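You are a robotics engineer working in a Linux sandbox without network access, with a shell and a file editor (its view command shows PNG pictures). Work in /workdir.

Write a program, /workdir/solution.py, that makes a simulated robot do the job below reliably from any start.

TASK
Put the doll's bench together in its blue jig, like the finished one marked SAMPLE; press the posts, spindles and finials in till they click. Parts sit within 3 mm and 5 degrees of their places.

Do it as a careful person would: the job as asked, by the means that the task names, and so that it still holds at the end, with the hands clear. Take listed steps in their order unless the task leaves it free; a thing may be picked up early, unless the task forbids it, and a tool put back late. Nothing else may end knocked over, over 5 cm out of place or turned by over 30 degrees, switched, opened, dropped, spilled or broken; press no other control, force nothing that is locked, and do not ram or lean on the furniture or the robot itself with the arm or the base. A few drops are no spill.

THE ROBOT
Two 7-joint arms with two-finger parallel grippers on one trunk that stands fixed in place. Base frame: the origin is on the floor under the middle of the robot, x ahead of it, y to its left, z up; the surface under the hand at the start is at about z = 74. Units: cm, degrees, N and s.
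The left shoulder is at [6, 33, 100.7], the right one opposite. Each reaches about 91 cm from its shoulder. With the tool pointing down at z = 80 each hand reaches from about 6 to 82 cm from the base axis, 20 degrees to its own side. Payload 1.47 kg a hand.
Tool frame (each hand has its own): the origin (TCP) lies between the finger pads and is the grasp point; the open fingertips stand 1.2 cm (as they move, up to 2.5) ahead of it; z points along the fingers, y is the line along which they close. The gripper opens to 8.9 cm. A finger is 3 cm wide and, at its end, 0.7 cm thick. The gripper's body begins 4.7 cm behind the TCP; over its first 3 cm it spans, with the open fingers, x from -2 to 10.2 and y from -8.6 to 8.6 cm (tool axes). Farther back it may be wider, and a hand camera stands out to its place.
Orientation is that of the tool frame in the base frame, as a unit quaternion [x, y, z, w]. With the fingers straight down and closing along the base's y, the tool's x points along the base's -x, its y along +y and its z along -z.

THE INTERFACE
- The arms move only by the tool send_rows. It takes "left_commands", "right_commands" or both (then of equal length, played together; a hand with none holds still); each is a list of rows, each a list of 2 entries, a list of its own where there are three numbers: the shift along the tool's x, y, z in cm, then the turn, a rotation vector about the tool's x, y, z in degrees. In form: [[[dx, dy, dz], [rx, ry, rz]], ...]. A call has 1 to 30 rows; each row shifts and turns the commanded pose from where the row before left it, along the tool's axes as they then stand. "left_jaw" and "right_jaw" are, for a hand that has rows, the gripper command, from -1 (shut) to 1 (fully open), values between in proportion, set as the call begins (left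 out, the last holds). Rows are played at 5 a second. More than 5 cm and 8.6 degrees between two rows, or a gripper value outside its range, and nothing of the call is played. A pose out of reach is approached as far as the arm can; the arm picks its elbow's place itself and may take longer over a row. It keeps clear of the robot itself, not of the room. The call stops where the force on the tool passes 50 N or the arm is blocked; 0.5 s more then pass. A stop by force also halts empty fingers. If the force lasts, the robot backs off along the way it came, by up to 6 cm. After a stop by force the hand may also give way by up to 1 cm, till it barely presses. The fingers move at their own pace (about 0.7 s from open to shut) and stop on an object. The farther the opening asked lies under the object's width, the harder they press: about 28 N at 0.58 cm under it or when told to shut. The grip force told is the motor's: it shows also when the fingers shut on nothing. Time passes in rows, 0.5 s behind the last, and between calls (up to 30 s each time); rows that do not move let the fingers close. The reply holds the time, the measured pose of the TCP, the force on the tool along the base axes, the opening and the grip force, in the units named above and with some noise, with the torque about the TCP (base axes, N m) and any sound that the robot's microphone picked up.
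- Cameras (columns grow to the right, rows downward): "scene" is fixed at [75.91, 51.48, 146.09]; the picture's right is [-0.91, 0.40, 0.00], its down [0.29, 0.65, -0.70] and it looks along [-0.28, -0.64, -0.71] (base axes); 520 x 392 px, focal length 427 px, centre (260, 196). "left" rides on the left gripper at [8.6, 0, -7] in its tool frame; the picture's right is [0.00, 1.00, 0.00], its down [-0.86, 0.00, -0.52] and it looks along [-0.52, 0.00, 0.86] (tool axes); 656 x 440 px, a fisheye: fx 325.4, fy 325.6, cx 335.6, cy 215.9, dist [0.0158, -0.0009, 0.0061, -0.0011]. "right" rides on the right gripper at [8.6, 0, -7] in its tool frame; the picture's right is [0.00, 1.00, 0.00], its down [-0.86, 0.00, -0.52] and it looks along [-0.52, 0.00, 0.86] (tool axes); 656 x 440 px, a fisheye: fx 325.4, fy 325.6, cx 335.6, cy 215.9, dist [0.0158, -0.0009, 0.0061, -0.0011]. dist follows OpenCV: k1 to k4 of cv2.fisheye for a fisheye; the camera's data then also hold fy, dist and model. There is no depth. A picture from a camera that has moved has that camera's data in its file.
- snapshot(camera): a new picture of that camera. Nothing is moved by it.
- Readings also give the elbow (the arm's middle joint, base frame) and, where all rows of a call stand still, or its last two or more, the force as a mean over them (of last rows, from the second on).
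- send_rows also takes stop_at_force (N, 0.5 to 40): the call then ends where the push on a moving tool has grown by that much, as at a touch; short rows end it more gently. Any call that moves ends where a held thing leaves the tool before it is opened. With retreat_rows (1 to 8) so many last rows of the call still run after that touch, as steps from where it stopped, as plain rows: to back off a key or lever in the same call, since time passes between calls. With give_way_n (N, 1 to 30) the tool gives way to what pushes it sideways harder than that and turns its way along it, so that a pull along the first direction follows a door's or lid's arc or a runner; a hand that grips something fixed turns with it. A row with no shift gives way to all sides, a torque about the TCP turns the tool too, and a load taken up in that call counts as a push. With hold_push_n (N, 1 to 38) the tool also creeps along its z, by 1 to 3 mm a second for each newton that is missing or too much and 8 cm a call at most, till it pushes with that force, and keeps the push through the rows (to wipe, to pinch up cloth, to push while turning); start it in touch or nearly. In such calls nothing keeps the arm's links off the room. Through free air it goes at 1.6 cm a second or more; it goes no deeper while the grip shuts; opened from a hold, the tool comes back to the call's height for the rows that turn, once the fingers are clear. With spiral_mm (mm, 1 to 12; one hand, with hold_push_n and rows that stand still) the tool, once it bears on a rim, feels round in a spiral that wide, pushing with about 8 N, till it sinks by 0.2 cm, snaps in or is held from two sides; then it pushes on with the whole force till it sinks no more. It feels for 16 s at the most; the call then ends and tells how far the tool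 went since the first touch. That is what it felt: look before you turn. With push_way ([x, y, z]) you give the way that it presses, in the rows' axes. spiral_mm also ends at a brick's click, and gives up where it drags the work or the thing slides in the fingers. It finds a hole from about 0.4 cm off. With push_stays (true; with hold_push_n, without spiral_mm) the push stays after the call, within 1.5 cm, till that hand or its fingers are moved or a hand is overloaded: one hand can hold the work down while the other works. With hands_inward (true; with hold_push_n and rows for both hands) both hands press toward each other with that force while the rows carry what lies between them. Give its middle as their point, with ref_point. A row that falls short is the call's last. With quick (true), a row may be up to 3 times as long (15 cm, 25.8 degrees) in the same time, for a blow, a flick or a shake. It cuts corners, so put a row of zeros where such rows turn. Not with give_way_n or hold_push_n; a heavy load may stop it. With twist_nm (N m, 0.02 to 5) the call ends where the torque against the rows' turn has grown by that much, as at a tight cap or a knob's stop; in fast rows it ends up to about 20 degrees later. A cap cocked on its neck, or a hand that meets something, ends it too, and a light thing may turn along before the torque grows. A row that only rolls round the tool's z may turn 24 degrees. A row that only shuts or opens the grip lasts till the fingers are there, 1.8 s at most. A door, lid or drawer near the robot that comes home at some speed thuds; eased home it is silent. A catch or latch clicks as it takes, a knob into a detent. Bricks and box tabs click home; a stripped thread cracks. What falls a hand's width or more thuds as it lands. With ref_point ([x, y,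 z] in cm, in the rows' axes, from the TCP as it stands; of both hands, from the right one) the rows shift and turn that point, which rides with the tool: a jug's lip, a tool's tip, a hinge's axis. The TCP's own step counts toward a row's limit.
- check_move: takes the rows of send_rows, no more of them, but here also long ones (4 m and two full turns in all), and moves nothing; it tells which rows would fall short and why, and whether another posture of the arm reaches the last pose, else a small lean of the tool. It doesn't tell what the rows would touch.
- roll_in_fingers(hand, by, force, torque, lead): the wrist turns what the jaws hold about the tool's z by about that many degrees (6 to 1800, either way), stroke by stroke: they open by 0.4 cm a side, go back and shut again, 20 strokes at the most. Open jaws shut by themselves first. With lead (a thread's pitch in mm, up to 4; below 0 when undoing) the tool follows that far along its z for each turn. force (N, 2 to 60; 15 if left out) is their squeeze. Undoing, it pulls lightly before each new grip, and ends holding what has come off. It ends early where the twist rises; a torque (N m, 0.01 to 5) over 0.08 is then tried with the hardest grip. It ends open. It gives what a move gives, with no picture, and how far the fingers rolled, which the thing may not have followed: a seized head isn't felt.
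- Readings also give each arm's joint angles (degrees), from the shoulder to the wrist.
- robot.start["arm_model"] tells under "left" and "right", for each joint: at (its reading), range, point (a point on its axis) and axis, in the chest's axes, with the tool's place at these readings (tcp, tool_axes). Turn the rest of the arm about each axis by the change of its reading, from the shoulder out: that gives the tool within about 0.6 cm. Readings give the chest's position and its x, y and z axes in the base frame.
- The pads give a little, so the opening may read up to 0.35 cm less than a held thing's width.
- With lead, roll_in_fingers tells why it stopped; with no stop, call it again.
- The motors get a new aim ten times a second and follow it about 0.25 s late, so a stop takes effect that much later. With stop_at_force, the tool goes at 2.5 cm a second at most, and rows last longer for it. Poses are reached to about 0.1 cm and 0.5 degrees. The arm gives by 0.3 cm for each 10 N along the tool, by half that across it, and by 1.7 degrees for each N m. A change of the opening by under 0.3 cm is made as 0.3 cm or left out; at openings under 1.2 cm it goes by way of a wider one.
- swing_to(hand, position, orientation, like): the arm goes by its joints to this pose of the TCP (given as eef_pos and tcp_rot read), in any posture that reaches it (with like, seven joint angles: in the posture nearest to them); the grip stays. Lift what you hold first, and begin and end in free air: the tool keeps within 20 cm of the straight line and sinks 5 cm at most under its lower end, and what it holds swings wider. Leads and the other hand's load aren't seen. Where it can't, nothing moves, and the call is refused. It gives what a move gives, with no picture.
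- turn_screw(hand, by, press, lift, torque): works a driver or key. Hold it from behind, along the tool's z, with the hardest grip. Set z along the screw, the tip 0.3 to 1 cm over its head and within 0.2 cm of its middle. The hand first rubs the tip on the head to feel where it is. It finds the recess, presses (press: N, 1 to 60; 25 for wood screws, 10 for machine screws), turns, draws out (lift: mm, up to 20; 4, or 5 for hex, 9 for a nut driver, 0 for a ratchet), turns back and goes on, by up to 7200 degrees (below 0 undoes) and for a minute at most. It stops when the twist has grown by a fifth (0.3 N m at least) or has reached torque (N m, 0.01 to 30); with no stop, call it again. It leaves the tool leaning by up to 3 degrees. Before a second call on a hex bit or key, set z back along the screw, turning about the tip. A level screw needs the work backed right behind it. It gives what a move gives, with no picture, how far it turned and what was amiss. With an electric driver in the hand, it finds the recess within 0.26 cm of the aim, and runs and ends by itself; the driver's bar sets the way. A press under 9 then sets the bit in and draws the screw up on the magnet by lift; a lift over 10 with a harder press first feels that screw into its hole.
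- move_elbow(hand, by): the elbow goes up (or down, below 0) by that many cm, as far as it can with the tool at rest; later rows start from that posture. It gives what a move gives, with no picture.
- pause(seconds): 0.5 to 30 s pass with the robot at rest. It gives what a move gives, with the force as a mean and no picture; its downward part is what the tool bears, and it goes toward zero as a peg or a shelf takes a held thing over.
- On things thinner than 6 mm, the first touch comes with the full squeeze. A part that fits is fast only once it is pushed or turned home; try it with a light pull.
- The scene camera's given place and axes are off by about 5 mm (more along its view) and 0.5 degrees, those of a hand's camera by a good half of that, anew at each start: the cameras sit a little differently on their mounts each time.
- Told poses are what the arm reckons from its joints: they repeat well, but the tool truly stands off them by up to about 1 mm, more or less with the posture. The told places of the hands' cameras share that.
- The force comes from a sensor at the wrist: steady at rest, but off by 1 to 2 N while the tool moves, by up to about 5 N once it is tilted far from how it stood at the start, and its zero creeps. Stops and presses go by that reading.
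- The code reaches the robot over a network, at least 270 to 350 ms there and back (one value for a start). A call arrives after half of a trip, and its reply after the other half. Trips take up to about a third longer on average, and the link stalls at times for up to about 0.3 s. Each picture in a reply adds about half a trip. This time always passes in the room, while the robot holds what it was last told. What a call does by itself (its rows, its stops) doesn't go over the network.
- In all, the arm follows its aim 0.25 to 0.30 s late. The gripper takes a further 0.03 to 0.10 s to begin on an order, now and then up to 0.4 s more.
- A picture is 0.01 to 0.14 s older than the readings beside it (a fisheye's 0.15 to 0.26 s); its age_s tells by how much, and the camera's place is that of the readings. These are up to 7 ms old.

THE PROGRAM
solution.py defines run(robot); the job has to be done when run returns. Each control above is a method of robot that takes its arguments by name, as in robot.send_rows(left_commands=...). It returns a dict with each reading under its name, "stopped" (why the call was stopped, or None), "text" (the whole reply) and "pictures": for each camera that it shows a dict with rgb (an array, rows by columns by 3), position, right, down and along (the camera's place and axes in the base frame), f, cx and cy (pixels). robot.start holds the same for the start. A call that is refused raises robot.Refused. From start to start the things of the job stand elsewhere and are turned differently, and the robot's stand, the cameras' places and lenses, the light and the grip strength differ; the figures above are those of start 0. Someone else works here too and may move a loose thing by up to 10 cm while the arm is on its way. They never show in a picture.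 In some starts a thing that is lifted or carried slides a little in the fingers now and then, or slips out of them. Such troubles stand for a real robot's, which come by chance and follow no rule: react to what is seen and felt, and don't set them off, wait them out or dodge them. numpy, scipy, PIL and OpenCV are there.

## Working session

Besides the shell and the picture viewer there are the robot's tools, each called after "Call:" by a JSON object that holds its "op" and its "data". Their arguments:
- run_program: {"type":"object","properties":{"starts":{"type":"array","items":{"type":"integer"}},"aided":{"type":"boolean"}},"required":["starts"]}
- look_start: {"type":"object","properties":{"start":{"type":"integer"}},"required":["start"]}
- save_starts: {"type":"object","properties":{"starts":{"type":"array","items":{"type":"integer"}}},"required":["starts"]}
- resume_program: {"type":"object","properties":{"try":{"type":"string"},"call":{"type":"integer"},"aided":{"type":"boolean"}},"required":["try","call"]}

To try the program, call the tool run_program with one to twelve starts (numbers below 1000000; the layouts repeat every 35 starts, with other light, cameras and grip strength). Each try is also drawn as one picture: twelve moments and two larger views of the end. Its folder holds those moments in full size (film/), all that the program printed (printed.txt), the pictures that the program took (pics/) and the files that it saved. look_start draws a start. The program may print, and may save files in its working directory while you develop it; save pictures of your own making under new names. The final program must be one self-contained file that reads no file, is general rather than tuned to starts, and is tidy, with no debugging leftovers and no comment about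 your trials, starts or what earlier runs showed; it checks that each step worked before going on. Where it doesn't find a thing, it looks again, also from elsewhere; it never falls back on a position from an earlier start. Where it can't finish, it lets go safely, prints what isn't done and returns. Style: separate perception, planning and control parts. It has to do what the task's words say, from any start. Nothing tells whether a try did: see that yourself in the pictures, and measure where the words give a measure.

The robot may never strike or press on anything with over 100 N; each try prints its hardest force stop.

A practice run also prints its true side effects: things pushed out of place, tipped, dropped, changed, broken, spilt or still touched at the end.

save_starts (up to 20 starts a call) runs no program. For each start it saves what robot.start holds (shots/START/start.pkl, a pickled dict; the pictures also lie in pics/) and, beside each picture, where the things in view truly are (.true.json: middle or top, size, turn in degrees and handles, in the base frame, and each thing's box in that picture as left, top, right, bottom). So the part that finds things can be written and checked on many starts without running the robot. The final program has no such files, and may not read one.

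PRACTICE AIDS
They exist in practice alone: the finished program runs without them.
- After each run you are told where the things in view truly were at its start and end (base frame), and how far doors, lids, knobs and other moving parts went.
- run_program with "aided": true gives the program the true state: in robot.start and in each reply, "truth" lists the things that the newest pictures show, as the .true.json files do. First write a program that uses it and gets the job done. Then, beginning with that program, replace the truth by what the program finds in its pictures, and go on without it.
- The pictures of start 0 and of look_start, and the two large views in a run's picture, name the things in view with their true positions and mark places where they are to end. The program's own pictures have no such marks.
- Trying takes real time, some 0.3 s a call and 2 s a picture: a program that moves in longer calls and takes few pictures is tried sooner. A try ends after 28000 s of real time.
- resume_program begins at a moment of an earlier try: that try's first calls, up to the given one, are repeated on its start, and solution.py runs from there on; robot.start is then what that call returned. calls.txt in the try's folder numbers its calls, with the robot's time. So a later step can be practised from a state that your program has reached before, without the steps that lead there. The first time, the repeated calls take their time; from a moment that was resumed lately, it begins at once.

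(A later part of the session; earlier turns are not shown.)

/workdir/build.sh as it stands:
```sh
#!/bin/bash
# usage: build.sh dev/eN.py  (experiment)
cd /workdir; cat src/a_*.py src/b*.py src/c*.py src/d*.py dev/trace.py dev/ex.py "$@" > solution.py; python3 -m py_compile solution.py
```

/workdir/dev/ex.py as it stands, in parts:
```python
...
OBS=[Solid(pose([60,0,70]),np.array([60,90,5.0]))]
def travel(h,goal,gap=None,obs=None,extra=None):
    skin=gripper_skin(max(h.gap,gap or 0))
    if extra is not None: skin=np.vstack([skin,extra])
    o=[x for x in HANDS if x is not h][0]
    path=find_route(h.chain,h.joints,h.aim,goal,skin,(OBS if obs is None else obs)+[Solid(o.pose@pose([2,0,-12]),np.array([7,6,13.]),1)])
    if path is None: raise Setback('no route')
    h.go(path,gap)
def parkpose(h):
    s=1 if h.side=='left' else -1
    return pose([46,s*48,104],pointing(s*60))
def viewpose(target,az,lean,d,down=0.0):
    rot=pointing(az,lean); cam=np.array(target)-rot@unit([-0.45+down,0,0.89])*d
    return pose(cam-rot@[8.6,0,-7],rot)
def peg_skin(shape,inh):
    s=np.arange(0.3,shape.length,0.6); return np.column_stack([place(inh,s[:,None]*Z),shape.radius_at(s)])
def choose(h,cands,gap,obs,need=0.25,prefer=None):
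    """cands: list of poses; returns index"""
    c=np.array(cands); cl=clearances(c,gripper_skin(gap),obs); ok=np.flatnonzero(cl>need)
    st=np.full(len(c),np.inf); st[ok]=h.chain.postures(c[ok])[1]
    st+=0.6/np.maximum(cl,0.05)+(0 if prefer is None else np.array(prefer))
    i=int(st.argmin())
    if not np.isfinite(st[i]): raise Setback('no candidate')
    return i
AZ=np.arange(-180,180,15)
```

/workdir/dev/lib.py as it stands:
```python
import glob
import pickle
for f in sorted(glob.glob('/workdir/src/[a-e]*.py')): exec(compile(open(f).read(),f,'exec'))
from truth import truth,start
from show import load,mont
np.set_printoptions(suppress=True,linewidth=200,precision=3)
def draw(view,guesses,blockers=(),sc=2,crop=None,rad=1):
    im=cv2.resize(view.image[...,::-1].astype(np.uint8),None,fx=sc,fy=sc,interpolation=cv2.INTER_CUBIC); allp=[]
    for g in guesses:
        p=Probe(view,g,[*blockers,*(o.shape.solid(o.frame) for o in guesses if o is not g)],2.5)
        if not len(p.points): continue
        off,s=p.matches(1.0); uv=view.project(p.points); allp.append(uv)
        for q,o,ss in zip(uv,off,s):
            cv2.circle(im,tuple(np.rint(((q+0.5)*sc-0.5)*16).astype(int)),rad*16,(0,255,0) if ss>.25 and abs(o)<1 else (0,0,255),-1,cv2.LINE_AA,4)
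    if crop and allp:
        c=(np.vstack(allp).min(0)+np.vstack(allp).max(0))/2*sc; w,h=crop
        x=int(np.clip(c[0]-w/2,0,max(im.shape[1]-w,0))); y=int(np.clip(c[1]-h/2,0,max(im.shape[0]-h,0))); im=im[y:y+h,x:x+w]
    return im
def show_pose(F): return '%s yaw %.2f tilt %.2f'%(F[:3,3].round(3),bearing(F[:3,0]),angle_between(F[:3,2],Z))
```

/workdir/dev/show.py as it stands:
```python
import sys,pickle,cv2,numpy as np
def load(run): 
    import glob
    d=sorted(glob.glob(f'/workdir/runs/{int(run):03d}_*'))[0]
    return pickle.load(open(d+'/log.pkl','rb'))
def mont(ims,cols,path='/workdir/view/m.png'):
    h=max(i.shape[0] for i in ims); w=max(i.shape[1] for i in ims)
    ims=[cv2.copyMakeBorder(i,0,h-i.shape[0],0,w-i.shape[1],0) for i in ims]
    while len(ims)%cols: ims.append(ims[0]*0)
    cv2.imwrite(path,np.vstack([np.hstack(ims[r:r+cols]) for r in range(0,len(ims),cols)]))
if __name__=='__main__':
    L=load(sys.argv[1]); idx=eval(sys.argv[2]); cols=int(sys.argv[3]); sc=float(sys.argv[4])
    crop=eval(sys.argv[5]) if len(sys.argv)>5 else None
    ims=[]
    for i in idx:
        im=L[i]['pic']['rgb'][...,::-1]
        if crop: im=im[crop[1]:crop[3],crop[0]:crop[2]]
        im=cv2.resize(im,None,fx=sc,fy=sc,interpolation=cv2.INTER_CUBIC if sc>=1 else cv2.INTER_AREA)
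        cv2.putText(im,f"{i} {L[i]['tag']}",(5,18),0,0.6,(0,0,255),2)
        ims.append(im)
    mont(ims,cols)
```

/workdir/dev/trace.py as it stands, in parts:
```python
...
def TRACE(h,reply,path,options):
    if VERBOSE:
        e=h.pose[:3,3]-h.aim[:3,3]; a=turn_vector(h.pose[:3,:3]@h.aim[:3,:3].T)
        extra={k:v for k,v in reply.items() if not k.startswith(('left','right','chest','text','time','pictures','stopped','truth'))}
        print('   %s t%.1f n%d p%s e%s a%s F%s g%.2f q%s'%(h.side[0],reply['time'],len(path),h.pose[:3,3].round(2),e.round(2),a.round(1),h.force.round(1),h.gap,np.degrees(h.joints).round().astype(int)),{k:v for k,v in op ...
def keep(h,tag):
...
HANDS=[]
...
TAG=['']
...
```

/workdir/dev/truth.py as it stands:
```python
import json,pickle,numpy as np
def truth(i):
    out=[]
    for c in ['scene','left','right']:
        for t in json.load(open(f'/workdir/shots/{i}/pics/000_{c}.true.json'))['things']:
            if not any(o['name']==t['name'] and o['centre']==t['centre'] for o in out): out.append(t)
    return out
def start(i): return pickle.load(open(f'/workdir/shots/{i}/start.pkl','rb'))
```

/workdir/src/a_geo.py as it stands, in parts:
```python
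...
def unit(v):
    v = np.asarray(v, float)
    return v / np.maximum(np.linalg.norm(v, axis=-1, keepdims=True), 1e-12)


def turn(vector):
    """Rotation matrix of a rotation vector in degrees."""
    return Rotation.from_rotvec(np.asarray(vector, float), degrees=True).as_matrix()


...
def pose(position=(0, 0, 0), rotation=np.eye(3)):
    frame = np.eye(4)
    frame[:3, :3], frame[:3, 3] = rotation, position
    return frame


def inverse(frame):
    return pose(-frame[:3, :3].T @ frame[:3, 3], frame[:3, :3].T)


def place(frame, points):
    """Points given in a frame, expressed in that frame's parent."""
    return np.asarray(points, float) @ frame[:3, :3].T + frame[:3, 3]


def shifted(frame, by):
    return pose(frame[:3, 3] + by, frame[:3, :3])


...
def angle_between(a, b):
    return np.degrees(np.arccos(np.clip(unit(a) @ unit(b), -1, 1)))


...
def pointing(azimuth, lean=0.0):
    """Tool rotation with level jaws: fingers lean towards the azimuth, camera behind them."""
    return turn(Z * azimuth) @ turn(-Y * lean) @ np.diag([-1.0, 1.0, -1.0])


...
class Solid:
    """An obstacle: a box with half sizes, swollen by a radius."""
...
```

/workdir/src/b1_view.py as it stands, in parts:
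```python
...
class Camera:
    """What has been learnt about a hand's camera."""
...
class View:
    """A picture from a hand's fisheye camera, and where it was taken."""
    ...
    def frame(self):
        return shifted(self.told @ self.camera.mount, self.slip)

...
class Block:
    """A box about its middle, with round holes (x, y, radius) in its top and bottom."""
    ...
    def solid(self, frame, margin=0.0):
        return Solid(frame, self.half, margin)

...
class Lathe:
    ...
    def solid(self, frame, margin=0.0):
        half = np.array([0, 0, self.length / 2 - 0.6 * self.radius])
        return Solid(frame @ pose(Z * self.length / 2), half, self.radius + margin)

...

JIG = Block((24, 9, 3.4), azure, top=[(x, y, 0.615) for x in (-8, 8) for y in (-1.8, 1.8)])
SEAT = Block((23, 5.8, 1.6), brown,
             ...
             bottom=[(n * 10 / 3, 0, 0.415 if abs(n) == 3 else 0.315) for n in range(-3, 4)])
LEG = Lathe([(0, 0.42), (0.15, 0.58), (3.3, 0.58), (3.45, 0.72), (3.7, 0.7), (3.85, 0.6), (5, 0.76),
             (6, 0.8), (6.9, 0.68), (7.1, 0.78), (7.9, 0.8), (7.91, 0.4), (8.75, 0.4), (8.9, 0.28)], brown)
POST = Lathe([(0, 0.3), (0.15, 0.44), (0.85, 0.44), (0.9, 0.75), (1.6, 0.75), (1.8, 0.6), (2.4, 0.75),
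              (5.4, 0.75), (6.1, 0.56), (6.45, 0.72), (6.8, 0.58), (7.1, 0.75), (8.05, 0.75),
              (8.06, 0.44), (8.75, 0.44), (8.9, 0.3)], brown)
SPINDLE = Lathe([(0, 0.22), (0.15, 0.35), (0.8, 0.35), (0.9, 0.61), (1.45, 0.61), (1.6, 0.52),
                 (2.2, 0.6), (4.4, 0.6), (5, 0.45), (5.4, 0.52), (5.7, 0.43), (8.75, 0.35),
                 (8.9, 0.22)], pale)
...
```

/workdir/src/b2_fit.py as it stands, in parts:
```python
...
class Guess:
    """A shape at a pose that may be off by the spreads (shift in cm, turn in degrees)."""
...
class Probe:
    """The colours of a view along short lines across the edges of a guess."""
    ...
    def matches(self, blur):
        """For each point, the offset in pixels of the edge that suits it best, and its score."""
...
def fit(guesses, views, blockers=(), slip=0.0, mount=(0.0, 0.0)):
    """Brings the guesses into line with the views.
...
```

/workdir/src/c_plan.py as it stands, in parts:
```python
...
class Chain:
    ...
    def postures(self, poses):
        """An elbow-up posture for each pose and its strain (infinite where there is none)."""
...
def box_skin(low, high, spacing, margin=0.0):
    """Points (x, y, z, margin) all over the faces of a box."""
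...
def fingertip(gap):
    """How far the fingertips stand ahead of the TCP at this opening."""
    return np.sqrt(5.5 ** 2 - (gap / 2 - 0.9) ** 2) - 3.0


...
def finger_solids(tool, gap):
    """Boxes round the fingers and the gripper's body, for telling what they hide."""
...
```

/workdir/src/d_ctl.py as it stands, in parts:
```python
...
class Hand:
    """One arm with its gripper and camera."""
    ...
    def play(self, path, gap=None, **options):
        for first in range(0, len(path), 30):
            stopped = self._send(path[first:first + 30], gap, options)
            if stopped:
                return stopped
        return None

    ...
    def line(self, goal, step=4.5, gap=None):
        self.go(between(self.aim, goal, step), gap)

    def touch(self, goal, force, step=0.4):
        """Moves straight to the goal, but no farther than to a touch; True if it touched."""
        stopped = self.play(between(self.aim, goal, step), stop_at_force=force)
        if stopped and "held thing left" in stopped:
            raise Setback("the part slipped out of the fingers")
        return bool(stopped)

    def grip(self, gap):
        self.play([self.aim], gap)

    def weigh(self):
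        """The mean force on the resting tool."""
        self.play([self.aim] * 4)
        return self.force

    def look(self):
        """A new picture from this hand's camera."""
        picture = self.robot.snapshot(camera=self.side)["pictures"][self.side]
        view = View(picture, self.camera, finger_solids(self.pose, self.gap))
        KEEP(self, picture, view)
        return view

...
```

View /workdir/view/m.png

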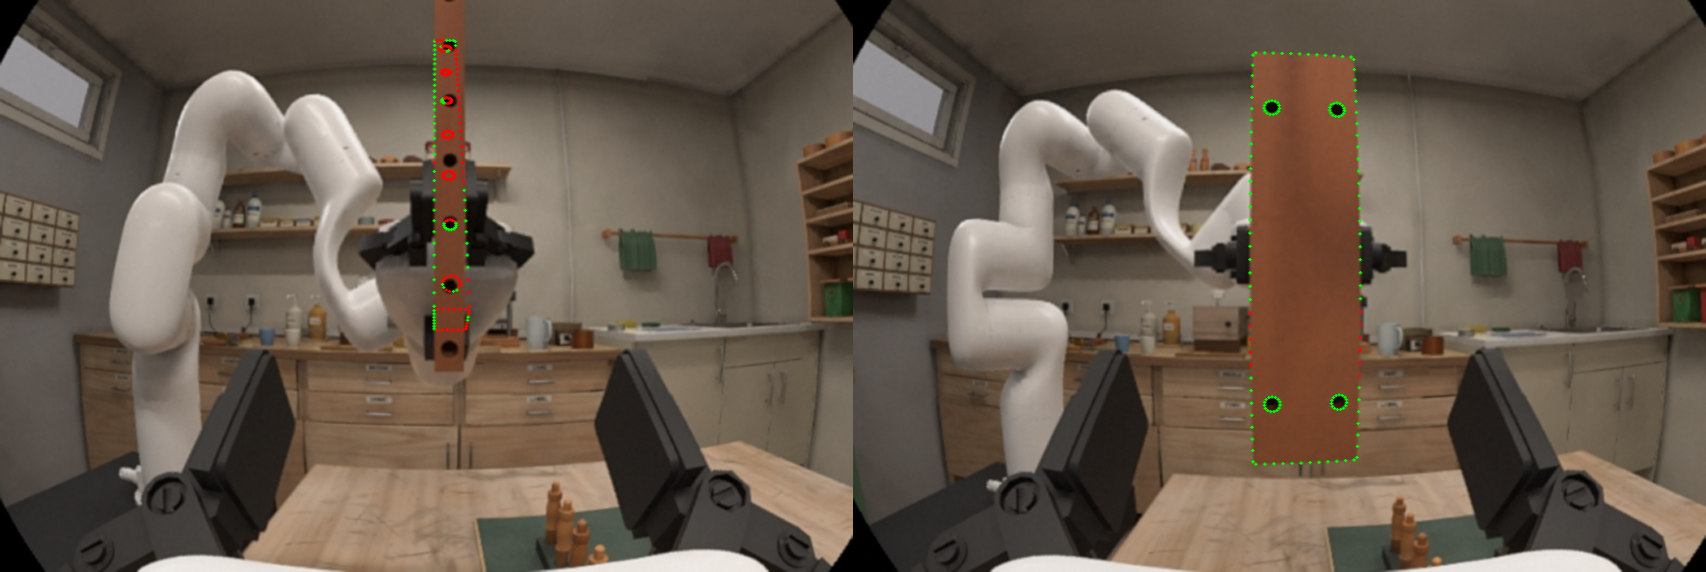

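```bash
cd /workdir; python3 - <<'EOF'
s=open('src/b1_view.py').read()
i=s.index('JIG = Block'); j=s.index('LEG = Lathe')
s=s[:i]+'''LEG_SPOTS = [(x, y) for x in (-8, 8) for y in (-1.8, 1.8)]
BACK_SPOTS = [(x, 0.43 if abs(x) == 10 else 0.33) for x in (-10, -6.6, -3.3, 0, 3.3, 6.6, 10)]
JIG = Block((24, 9, 3.4), azure, top=[(x, y, 0.615) for x, y in LEG_SPOTS])
SEAT = Block((23, 5.8, 1.6), brown, top=[(x, 1.9, radius) for x, radius in BACK_SPOTS],
             bottom=[(x, y, 0.41) for x, y in LEG_SPOTS])
RAIL = Block((22.6, 1.6, 2.6), brown, top=[(-10, 0, 0.32), (10, 0, 0.32)],
             bottom=[(x, 0, radius) for x, radius in BACK_SPOTS])
'''+s[j:]
open('src/b1_view.py','w').write(s)
EOF
cp runs/011_start18/state.pkl dev/state11.pkl
cat >> dev/ex.py <<'EOF'
def resume(robot,name):
    st=pickle.load(open(name,'rb')) if isinstance(name,str) else name
    print('arm_model' in robot.start, list(robot.start)[:3])
    if 'arm_model' not in robot.start: robot.start['arm_model']=st['arm_model']
    L,R=Hand(robot,'left'),Hand(robot,'right'); HANDS.extend([L,R])
    for h in HANDS: h.camera.mount=np.array(st['mounts'][h.side])
    return L,R,st
RACKS18=[Solid(pose([55,28,75.5]),np.array([1,9,1.])),Solid(pose([68,28,79.5]),np.array([0.8,4,4.7])),Solid(pose([68,-24,79.5]),np.array([0.8,9.5,4.7]))]
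EOF
python3 - <<'EOF'
import pickle,sys
sys.path.insert(0,'/workdir/dev')
from truth import start
st=pickle.load(open('/workdir/dev/state11.pkl','rb'))
open('/workdir/dev/st18.py','w').write('ST=%r\n'%dict(mounts={k:v.tolist() for k,v in st['mounts'].items()},jig=st['jig'].tolist(),arm_model=start(18)['arm_model']))
EOF
cat > dev/e6.py <<'EOF'
def main(robot):
    global VERBOSE
    L,R,st=resume(robot,ST); VERBOSE=False
    jig=Guess(JIG,np.array(st['jig']),[0.2,0.2,0.1],[0.3,0.3,1])
    legs=[LEG.solid(jig.frame@pose([x,y,-1.3])) for x,y in LEG_SPOTS]
    OBS.extend([JIG.solid(jig.frame)]+legs+RACKS18)
    h=L; seat=Guess(SEAT,pose([52.6,5.4,75.8],turn(Z*-83.6)),0.2,1)
    goal=jig.frame@pose([0,0,7.4],turn(Z*180))
    cands=[pose(np.array([dx,0,-0.65])-pointing(a,lean)@Z*fingertip(5.8),pointing(a,lean)) for a in (0,180) for lean in (0,) for dx in (0,)]
    for c in cands: print(h.chain.postures([seat.frame@c,goal@c])[1])
    hold=min(cands,key=lambda c:h.chain.postures([seat.frame@c,goal@c])[1].sum())
    travel(h,shifted(seat.frame@hold,Z*8),7.4); TAG[0]='seat'; V=[h.look()]; h.line(shifted(seat.frame@hold,Z*3)); V.append(h.look()); fit([seat],V); print(show_pose(seat.frame),seat.support)
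    h.line(seat.frame@hold,1); f0=h.weigh(); h.grip(0); print('gap',h.gap,h.weigh()-f0)
    h.line(shifted(h.aim,Z*3),1); print('weight',h.weigh()-f0)
    inh=Guess(SEAT,h.pose@inverse(hold),0.2,2); TAG[0]='held'; fit([inh],[h.look()]); print('in hand',show_pose(inverse(h.pose@inverse(hold))@inh.frame),inh.support); hold=inverse(inh.frame)@h.pose
    skin=box_skin(-SEAT.half,SEAT.half,1.5); skin[:,:3]=place(inverse(hold),skin[:,:3])
    travel(h,shifted(goal@hold,Z*3),extra=skin); h.line(shifted(goal@hold,Z*1.5))
    for k in range(2):
        TAG[0]='over'; v=h.look(); inh=Guess(SEAT,h.pose@inverse(hold),0.1,1); fit([inh,jig],[v]); hold=inverse(inh.frame)@h.pose
        goal=jig.frame@pose([0,0,7.4],turn(Z*180)); print('over',show_pose(inverse(goal)@inh.frame),inh.support,jig.support,jig.seen,show_pose(jig.frame))
        if k==0: h.line(shifted(goal@hold,Z*1.4))
    VERBOSE=True; f0=h.weigh()
    for F in (5,15,25):
        t=h.touch(shifted(goal@hold,-Z*0.5),F,0.2); print('touch',t,(h.pose@inverse(hold))[2,3]-goal[2,3],h.clicked)
    h.look(); h.grip(7.4); h.line(shifted(h.aim,Z*5)); VERBOSE=False
    TAG[0]='done'; seat=Guess(SEAT,goal,0.2,1); fit([seat,jig],[h.look()]); print('done',show_pose(inverse(jig.frame)@seat.frame),seat.support,jig.support)
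    travel(h,parkpose(h))
    print('ST',repr(dict(jig=jig.frame.round(5).tolist(),seat=seat.frame.round(5).tolist())))
EOF
./build.sh dev/st18.py dev/e6.py
```

```text
(no output)
```

Call:
{"op": "resume_program", "data": {"try": "011_start18", "call": 98}}

```text
start 18: the program ran to its end; ended at 269 s after 25 calls; force stops 0; side effects: none; picture: runs/012_start18/film.png
truly, at the start (base frame, cm): blue leg jig middle [65.6, 0.3, 76.7], turned 95.0 degrees; doll bench leg middle [55.0, 34.2, 79.4], turned -90.0 degrees; doll bench leg middle [55.0, 29.8, 79.4], turned -90.0 degrees; doll bench leg middle [55.0, 25.4, 79.4], turned -90.0 degrees; doll bench leg middle [55.0, 21.0, 79.4], turned -90.0 degrees; doll bench seat middle [52.6, 5.3, 75.8], turned -84.0 degrees; crest rail middle [42.8, -7.2, 75.3], turned 97.0 degrees; pale back spindle middle [68.0, -15.5, 79.6], turned -90.0 degrees; pale back spindle middle [68.0, -19.9, 79.6], turned -90.0 degrees; pale back spindle middle [68.0, -24.3, 79.6], turned -90.0 degrees; pale back spindle middle [68.0, -28.7, 79.6], turned -90.0 degrees; pale back spindle middle [68.0, -33.1, 79.6], turned -90.0 degrees; thick back post middle [68.0, 31.0, 79.6], turned -90.0 degrees; thick back post middle [68.0, 25.0, 79.6], turned -90.0 degrees; acorn finial middle [58.3, -16.8, 75.7], turned 6.0 degrees; acorn finial middle [49.2, -31.4, 75.7], turned -107.0 degrees
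truly, at the end (base frame, cm): blue leg jig middle [65.6, 0.3, 76.7], turned 95.0 degrees; doll bench leg middle [64.5, -7.9, 79.8], turned 171.0 degrees; doll bench leg middle [66.7, 8.4, 79.8], turned 75.0 degrees; doll bench leg middle [68.1, -7.5, 79.8], turned 105.0 degrees; doll bench seat middle [65.6, 0.3, 84.0], turned -85.0 degrees; crest rail middle [42.8, -7.2, 75.3], turned 97.0 degrees; pale back spindle middle [68.0, -15.5, 79.6], turned -90.0 degrees; pale back spindle middle [68.0, -19.9, 79.6], turned -90.0 degrees; pale back spindle middle [68.0, -24.3, 79.6], turned -90.0 degrees; pale back spindle middle [68.0, -28.7, 79.6], turned -90.0 degrees; pale back spindle middle [68.0, -33.1, 79.6], turned -90.0 degrees; thick back post middle [68.0, 31.0, 79.6], turned -90.0 degrees; thick back post middle [68.0, 25.0, 79.6], turned -90.0 degrees; acorn finial middle [58.3, -16.8, 75.7], turned 6.0 degrees; acorn finial middle [49.2, -31.4, 75.7], turned -107.0 degrees
True ['stopped', 'text', 'time']
[0.49218661 0.81701652]
[0.01590446 0.38904635]
[52.608  5.315 75.844] yaw -83.94 tilt 0.56 0.9743589743589743
gap 5.81 [-0.1   0.11  0.34]
weight [ 0.14 -0.05 -1.73]
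in hand [-0.117  0.004 -0.03 ] yaw -0.23 tilt 0.19 0.8870967741935484
over [ 0.063 -0.049  1.486] yaw 0.43 tilt 0.61 0.8688524590163934 0.0 0 [65.559  0.288 76.627] yaw 94.71 tilt 0.17
over [0.032 0.001 1.339] yaw -0.06 tilt 0.48 0.8709677419354839 0.0 0 [65.559  0.288 76.627] yaw 94.71 tilt 0.17
   l t254.8 n4 p[65.54  0.12 86.89] e[-0.   -0.06 -0.01] a[ 0.1  0.3 -0.1] F[-0.5  0.2 -1.6] g5.81 q[ 35  50 -11  60   8  71 -60]   
   l t257.7 n10 p[65.59  0.07 85.6 ] e[ 0.06 -0.1   0.01] a[ 0.   0.1 -0.1] F[-0.5  0.1 -0.1] g5.81 q[ 35  50 -11  62   8  68 -60] {'stop_at_force': 5} stopped in row 10 (left hand): the force on the tool changed by as much as was asked; the  
touch True 0.06849337464308292 False
   l t259.2 n3 p[65.58  0.07 85.59] e[ 0.05 -0.1   0.56] a[ 0.   0.1 -0.1] F[-0.9  0.6  5.8] g5.81 q[ 35  50 -10  62   8  68 -60] {'stop_at_force': 15}  
touch False 0.05849337464309201 False
   l t260.3 n1 p[65.58  0.07 85.59] e[ 0.05 -0.1   0.56] a[ 0.   0.1 -0.1] F[-0.9  0.6  5.8] g5.81 q[ 35  50 -10  62   8  68 -60] {'stop_at_force': 25}  
touch False 0.05849337464309201 False
   l t262.5 n1 p[65.56  0.08 85.59] e[ 0.03 -0.09  0.56] a[ 0.   0.1 -0.1] F[-0.4  0.3 -0.2] g7.37 q[ 35  50 -10  62   8  68 -60] {'left_jaw': 0.6629213483146068}  
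   l t264.0 n3 p[65.57  0.11 90.06] e[ 0.04 -0.06  0.03] a[ 0.   0.1 -0.1] F[-0.4  0.1  0. ] g7.37 q[ 34  48 -10  57   8  75 -60]   
done [ 0.009 -0.048  7.355] yaw -179.92 tilt 0.36 0.9602272727272727 0.0
ST {'jig': [[-0.08211, -0.99662, -0.00297, 65.55882], [0.99662, -0.08211, -0.00062, 0.28753], [0.00038, -0.00301, 1.0, 76.62689], [0.0, 0.0, 0.0, 1.0]], 'seat': [[0.08348, 0.9965, 0.0032, 65.58358], [-0.99651, 0.08348, -0.00123, 0.29628], [-0.00149, -0.00309, 0.99999, 83.98183], [0.0, 0.0, 0.0, 1.0]]}
```

```bash
cd /workdir; tail -1 runs/012_start18/printed.txt | sed 's/^ST \(.*\)/ST.update(\1)/' >> dev/st18.py; tail -2 runs/012_start18/calls.txt
cat >> dev/ex.py <<'EOF'
def pick_rod(h,shape,foot,lean,others,gap=2.8):
    rod=Guess(shape,pose(foot),[0.2,0.2,0.02],0.2); at=np.array(foot)+7.6*Z
    G=[pose(at-pointing(a,lean)@Z*1.5,pointing(a,lean)) for a in AZ]; grasp=G[choose(h,G,gap,others+OBS)]; rot=grasp[:3,:3]
    h.grip(gap); travel(h,shifted(grasp,Z*4),obs=OBS+others+[shape.solid(rod.frame)]); TAG[0]='rod'; V=[h.look()]; fit([rod],V,others)
    grasp=pose(rod.frame[:3,3]+7.6*Z-rot@Z*1.5,rot); h.line(grasp,1.5); h.grip(0); inh=inverse(h.pose)@rod.frame
    print('picked',show_pose(rod.frame),rod.support,'gap',h.gap)
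    h.line(shifted(h.aim,Z*2.5),0.8); return inh
def observe(o,target,az,el=30,d=13,obs=None):
    best=None
    lean=60-el-8
    G=[viewpose(target,a,lean,d,0.3) for a in az]; g=G[choose(o,G,8.9,obs,1.0)]
    return g
EOF
cat > dev/e7.py <<'EOF'
def main(robot):
    global VERBOSE
    L,R,st=resume(robot,ST); VERBOSE=False
    jig=Guess(JIG,np.array(st['jig'])); seat=Guess(SEAT,np.array(st['seat']),0.2,1)
    OBS.extend([JIG.solid(jig.frame),Solid(seat.frame@pose(-Z*2.5),np.array([11.5,2.9,3.3]))]+RACKS18[:1])
    posts=[[68,25,75.2],[68,31,75.2]]; sp=[[68,-15.5-4.4*k,75.2] for k in range(5)]
    stand=[POST.solid(pose(p)) for p in posts]+[SPINDLE.solid(pose(p)) for p in sp]; placed=[]
    for h,shape,foot,k,n,lean in ((L,POST,posts[0],0,0,25),(R,SPINDLE,sp[0],3,2,25)):
        me=stand[n]; stand[n]=None; others=[s for s in stand if s is not None]+placed
        inh=pick_rod(h,shape,foot,lean,others); skin=peg_skin(shape,inh)
        hole=place(seat.frame,[*SEAT.top[k,:2],0.8])
        G=[pose(hole-0.85*Z-pointing(a,lean)@inh[:3,3],pointing(a,lean)) for a in AZ]; i=choose(h,G,2.6,OBS+others); over=shifted(G[i],1.35*Z); print('az',AZ[i])
        travel(h,shifted(over,Z*1.5),obs=OBS+others,extra=skin); h.line(over)
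        for it in range(2):
            TAG[0]='over'; v=h.look(); rod=Guess(shape,h.pose@inh,[0.05,0.05,0.03],0.7,pivot=Z*7.5); fit([seat,rod],[v],placed)
            hole=place(seat.frame,[*SEAT.top[k,:2],0.8]); err=hole-rod.frame[:3,3]
            print(' over: moved',(rod.frame[:3,3]-(h.pose@inh)[:3,3]).round(3),'tilt',angle_between(rod.frame[:3,2],Z).round(2),'sup',rod.support,'seat',show_pose(seat.frame),seat.support,'err',err.round(3))
            if it==0: h.line(shifted(h.aim,err*[1,1,0]))
        inh=inverse(h.pose)@rod.frame; f0=h.weigh(); VERBOSE=True
        depth=lambda: (hole[2]-(h.pose@inh)[2,3]).round(3)
        t=h.touch(shifted(h.aim,-Z*2.0),4,0.15); print(' touch',t,depth(),h.clicked)
        way=(h.aim[:3,:3].T@-Z).tolist()
        for F in (8,15,25,35):
            h.play([h.aim]*10,hold_push_n=F,push_way=way); h.aim=h.pose; print(' push',F,depth(),h.clicked,(h.force-f0).round(1))
            if h.clicked: break
        TAG[0]='pressed'; h.look(); h.clicked=False
        h.grip(2.6); h.line(shifted(h.aim,Z*4),2); VERBOSE=False
        rod=Guess(shape,pose(hole-0.85*Z),0.1,1); TAG[0]='done'; fit([seat,rod],[h.look()],placed); print(' done',show_pose(inverse(seat.frame)@rod.frame),rod.support)
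        placed.append(shape.solid(rod.frame)); travel(h,parkpose(h),obs=OBS+others+placed)
EOF
sed -i "s/        print('   %s t%.1f/        if 'hold_push_n' in options or 'click' in reply['text'].lower(): print('      TEXT',[l for l in reply['text'].split('\\\\n') if not l.startswith(('left_','right_','chest','time'))])\n        print('   %s t%.1f/" dev/trace.py; ./build.sh dev/st18.py dev/e7.py
```

```text
122 264.3 s snapshot
123 268.5 s send_rows
```

Call:
{"op": "resume_program", "data": {"try": "012_start18", "call": 123}}

```text
start 18: the program ran to its end; ended at 320 s after 23 calls; force stops 0; side effects: none; picture: runs/013_start18/film.png
truly, at the start (base frame, cm): blue leg jig middle [65.6, 0.3, 76.7], turned 95.0 degrees; doll bench leg middle [55.0, 34.2, 79.4], turned -90.0 degrees; doll bench leg middle [55.0, 29.8, 79.4], turned -90.0 degrees; doll bench leg middle [55.0, 25.4, 79.4], turned -90.0 degrees; doll bench leg middle [55.0, 21.0, 79.4], turned -90.0 degrees; doll bench seat middle [52.6, 5.3, 75.8], turned -84.0 degrees; crest rail middle [42.8, -7.2, 75.3], turned 97.0 degrees; pale back spindle middle [68.0, -15.5, 79.6], turned -90.0 degrees; pale back spindle middle [68.0, -19.9, 79.6], turned -90.0 degrees; pale back spindle middle [68.0, -24.3, 79.6], turned -90.0 degrees; pale back spindle middle [68.0, -28.7, 79.6], turned -90.0 degrees; pale back spindle middle [68.0, -33.1, 79.6], turned -90.0 degrees; thick back post middle [68.0, 31.0, 79.6], turned -90.0 degrees; thick back post middle [68.0, 25.0, 79.6], turned -90.0 degrees; acorn finial middle [58.3, -16.8, 75.7], turned 6.0 degrees; acorn finial middle [49.2, -31.4, 75.7], turned -107.0 degrees
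truly, at the end (base frame, cm): blue leg jig middle [65.6, 0.3, 76.7], turned 95.0 degrees; doll bench leg middle [63.1, 8.2, 79.9], turned 50.0 degrees; doll bench leg middle [64.5, -7.8, 79.8], turned 171.0 degrees; doll bench leg middle [66.7, 8.4, 79.8], turned 80.0 degrees; doll bench leg middle [68.1, -7.5, 79.8], turned 110.0 degrees; doll bench seat middle [65.0, 0.4, 84.6], turned -89.0 degrees; crest rail middle [42.8, -7.2, 75.3], turned 97.0 degrees; pale back spindle middle [68.0, -15.5, 79.6], turned -90.0 degrees; pale back spindle middle [68.0, -19.9, 79.6], turned -90.0 degrees; pale back spindle middle [68.0, -24.3, 79.6], turned -90.0 degrees; pale back spindle middle [68.0, -28.7, 79.6], turned -90.0 degrees; pale back spindle middle [68.0, -33.1, 79.6], turned -90.0 degrees; thick back post middle [68.0, 31.0, 79.6], turned -90.0 degrees; thick back post middle [66.7, 10.7, 88.2], turned 74.0 degrees; acorn finial middle [58.3, -16.8, 75.7], turned 6.0 degrees; acorn finial middle [49.2, -31.4, 75.7], turned -107.0 degrees
): the force on the tool changed by as much as was asked; the  
 touch True 0.904 False
      TEXT ["left joints allow a turn about the tool's z of: [100.0, -290.0]"]
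   l t305.7 n10 p[66.47  9.68 92.61] e[ 0.09  0.02 -0.05] a[ 0.2 -0.4  0.2] F[-0.5  0.5  6.6] g1.44 q[ 39  38 -14  75 -18  68 -85] {'hold_push_n': 8, 'push_way': [0.4226182617406996, -3.201098254403336e-18, 0.9063077870366499]}  
 push 8 0.942 False [-0.1  0.6  6.8]
      TEXT ["left joints allow a turn about the tool's z of: [100.0, -290.0]"]
   l t308.6 n10 p[66.55  9.7  92.47] e[ 0.08  0.02 -0.14] a[ 0.  -0.3  0.1] F[-1.   1.4 13.4] g1.44 q[ 39  38 -14  76 -19  67 -84] {'hold_push_n': 15, 'push_way': [0.4226182617406996, -3.201098254403336e-18, 0.9063077870366499]}  
 push 15 1.081 False [-0.6  1.6 13.6]
      TEXT ["left joints allow a turn about the tool's z of: [100.0, -290.0]", 'heard: snap']
   l t311.5 n10 p[66.83  9.86 92.17] e[ 0.28  0.16 -0.3 ] a[ 0.  -0.6  0.1] F[-1.5  3.9 22.6] g1.44 q[ 39  38 -14  76 -19  66 -84] {'hold_push_n': 25, 'push_way': [0.4226182617406996, -3.201098254403336e-18, 0.9063077870366499]}  {'heard': 'snap'}
 push 25 1.378 False [-1.   4.  22.8]
      TEXT ["left joints allow a turn about the tool's z of: [100.0, -290.0]"]
   l t314.4 n10 p[66.98 10.05 88.7 ] e[ 0.15  0.19 -3.47] a[ 0.1 -0.2  0.2] F[-0.9  5.5 22.7] g1.44 q[ 38  40 -14  79 -20  62 -82] {'hold_push_n': 35, 'push_way': [0.4226182617406996, -3.201098254403336e-18, 0.9063077870366499]}  
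 push 35 4.845 False [-0.5  5.6 22.9]
   l t317.0 n1 p[66.91 10.19 88.65] e[-0.07  0.14 -0.05] a[ 0.2  0.1 -0.1] F[-0.3 -0.1  0.2] g2.55 q[ 38  40 -14  79 -20  62 -82] {'left_jaw': -0.4157303370786517}  
   l t318.5 n3 p[66.44  9.68 90.71] e[-0.54 -0.37 -1.99] a[ 0.   1.6 -0.6] F[-0.2 -0.1 -0.2] g2.55 q[ 38  38 -13  77 -19  66 -84]   
   l t319.9 n3 p[66.44  9.7  90.69] e[-0.54 -0.35 -2.01] a[ 0.   1.6 -0.6] F[-0.2 -0.  -0.2] g2.55 q[ 38  38 -13  77 -19  66 -84]   
Traceback (most recent call last):
  File "solution.py", line 785, in run
    try: main(robot)
         ~~~~^^^^^^^
  File "solution.py", line 863, in main
    h.grip(2.6); h.line(shifted(h.aim,Z*4),2); VERBOSE=False
                 ~~~~~~^^^^^^^^^^^^^^^^^^^^^^
  File "solution.py", line 730, in line
    self.go(between(self.aim, goal, step), gap)
    ~~~~~~~^^^^^^^^^^^^^^^^^^^^^^^^^^^^^^^^^^^^
  File "solution.py", line 727, in go
    raise Setback(f"the {self.side} hand fell short of its aim")
<run_path>.Setback: the left hand fell short of its aim
```

```bash
cd /workdir; head -9 runs/013_start18/printed.txt | cut -c1-250; ls runs/013_start18/film; python3 dev/show.py 13 "[1,3]" 2 1.2
```

```text
True ['stopped', 'text', 'time']
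picked [67.996 25.013 75.197] yaw -0.00 tilt 0.02 0.7236842105263158 gap 1.44
az 60
 over: moved [-0.089  0.036  0.001] tilt 1.59 sup 0.7692307692307693 seat [65.544  0.299 83.999] yaw -85.10 tilt 0.26 0.9733333333333334 err [-0.028 -0.13  -0.24 ]
 over: moved [-0.066  0.043  0.008] tilt 1.59 sup 0.7762237762237763 seat [65.543  0.309 83.978] yaw -85.09 tilt 0.27 0.961038961038961 err [ 0.049  0.064 -0.256]
   l t302.8 n14 p[66.43  9.68 92.65] e[ 0.05  0.02 -0.01] a[0.2 0.  0.1] F[-0.4 -0.1  1.2] g1.44 q[ 38  38 -14  75 -18  68 -85] {'stop_at_force': 4} stopped in row 12 (left hand): the force on the tool changed by as much as was asked; the  
 touch True 0.904 False
      TEXT ["left joints allow a turn about the tool's z of: [100.0, -290.0]"]
   l t305.7 n10 p[66.47  9.68 92.61] e[ 0.09  0.02 -0.05] a[ 0.2 -0.4  0.2] F[-0.5  0.5  6.6] g1.44 q[ 39  38 -14  75 -18  68 -85] {'hold_push_n': 8, 'push_way': [0.4226182617406996, -3.201098254403336e-18, 0.9063077870366499]}  
00_225s.png
01_237s.png
02_237s.png
03_251s.png
04_264s.png
05_264s.png
06_279s.png
07_279s.png
08_294s.png
09_311s.png
10_311s.png
11_320s.png
```

View /workdir/runs/013_start18/film.png

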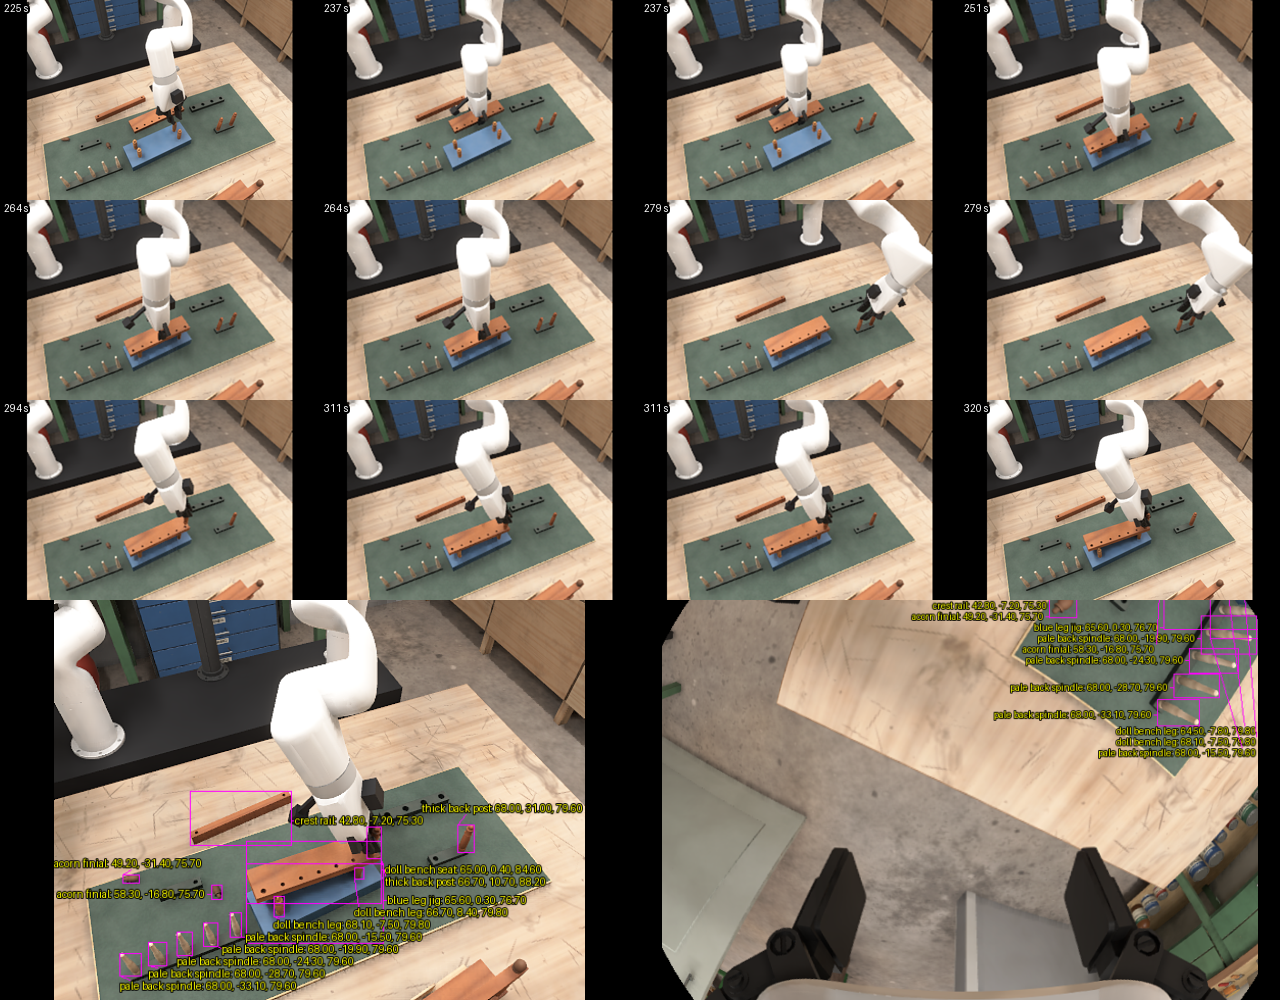

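View /workdir/view/m.png

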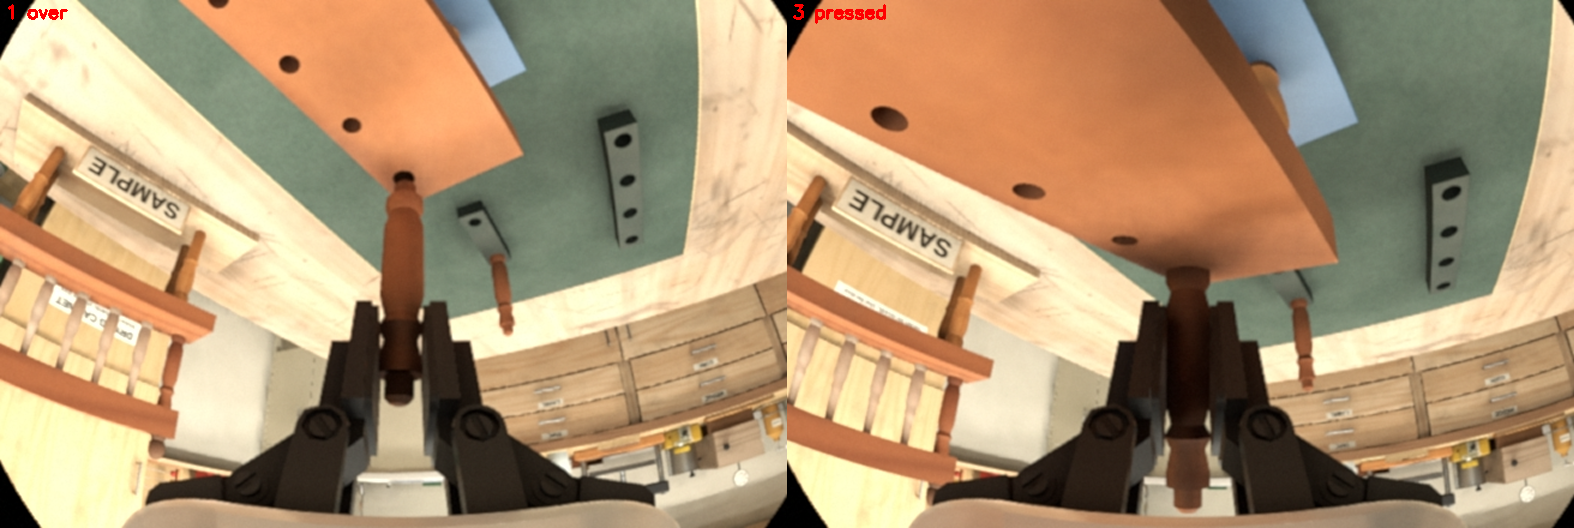

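```bash
cd /workdir/dev; cat >> lib.py <<'EOF'
def mk(e,cams=None):
    c=Camera(e['mount'].copy(),e['tint'].copy()) if cams is None else cams[e['cam']]
    return View(e['pic'],c,finger_solids(e['T'][e['cam']],e['gap']))
def refine_profile(shape,pairs,smooth=0.02):
    """pairs: list of (guess, views). Linear update of the profile's heights and radii."""
    P=shape.profile; n=len(P); A=[];b=[]
    for g,V in pairs:
        for v in V:
            p=Probe(v,g,[],3)
            if not len(p.points): continue
            off,s=p.matches(1.5); loc=place(inverse(g.frame),p.points); ac=p.across@g.frame[:3,:3]
            for q,a,o,ss,px in zip(loc,ac,off,s,p.pixel[:,0]):
                if ss<0.35: continue
                sr=np.array([q[2],np.hypot(q[0],q[1])]); rad=unit(q[:2]); best=(9,0,0)
                for i in range(n-1):
                    d=P[i+1]-P[i]; t=np.clip((sr-P[i])@d/(d@d),0,1); e=np.linalg.norm(P[i]+t*d-sr)
                    if e<best[0]: best=(e,i,t)
                _,i,t=best; row=np.zeros((n,2)); c=np.array([a[2],a[:2]@rad])/px; row[i]=(1-t)*c; row[i+1]=t*c
                A.append(row.ravel()); b.append(o)
    A=np.array(A); b=np.array(b); pri=np.tile([1/0.04,1/0.05],n); pri[0]=pri[-2]=1e4; x=np.zeros(2*n)
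    for _ in range(4):
        w=1/(1+((b-A@x)/0.5)**2); x=np.linalg.solve(A.T*w@A+np.diag(pri**2),A.T*w@b)
    print('rms',np.std(b).round(2),np.std(b-A@x).round(2),len(b))
    Q=P+x.reshape(n,2)
    for i in range(1,n): Q[i,0]=max(Q[i,0],Q[i-1,0]+0.002)
    shape.profile=Q; shape.length,shape.radius=Q.max(0)
EOF
cat > t5.py <<'EOF'
from lib import *
exec(open('st18.py').read())
L=load(13)
for i in (1,2,3):
    g=Guess(SEAT,np.array(ST['seat']),0.2,1); fit([g],[mk(L[i])]); print(show_pose(g.frame),g.frame[:3,2],g.support)
EOF
python3 t5.py
```

```text
[65.542  0.3   84.005] yaw -85.14 tilt 0.24 [ 0.003 -0.002  1.   ] 0.8842105263157894
[65.537  0.312 83.984] yaw -85.13 tilt 0.20 [ 0.003 -0.002  1.   ] 0.8877551020408163
[65.79   0.187 83.801] yaw -86.75 tilt 0.65 [0.004 0.01  1.   ] 0.1721311475409836
```

```bash
cd /workdir/dev; cat > t5.py <<'EOF'
from lib import *
exec(open('st18.py').read())
L=load(13); v=mk(L[3])
g=Guess(SEAT,np.array(ST['seat']),0.5,3); fit([g],[v]);fit([g],[v]); print(show_pose(g.frame),g.frame[:3,2],g.support,g.seen)
j=Guess(JIG,np.array(ST['jig']),0.5,3); fit([j],[v],[SEAT.solid(g.frame)]); print(show_pose(j.frame),j.support,j.seen)
g0=Guess(SEAT,np.array(ST['seat']))
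mont([draw(v,[g,j],sc=1.2),draw(v,[g0],sc=1.2)],2)
EOF
python3 t5.py
```

```text
[65.766  0.302 83.881] yaw -86.97 tilt 1.74 [0.015 0.026 1.   ] 0.1951219512195122 123
[65.497  0.295 76.535] yaw 94.52 tilt 0.53 0.7727272727272727 22
```

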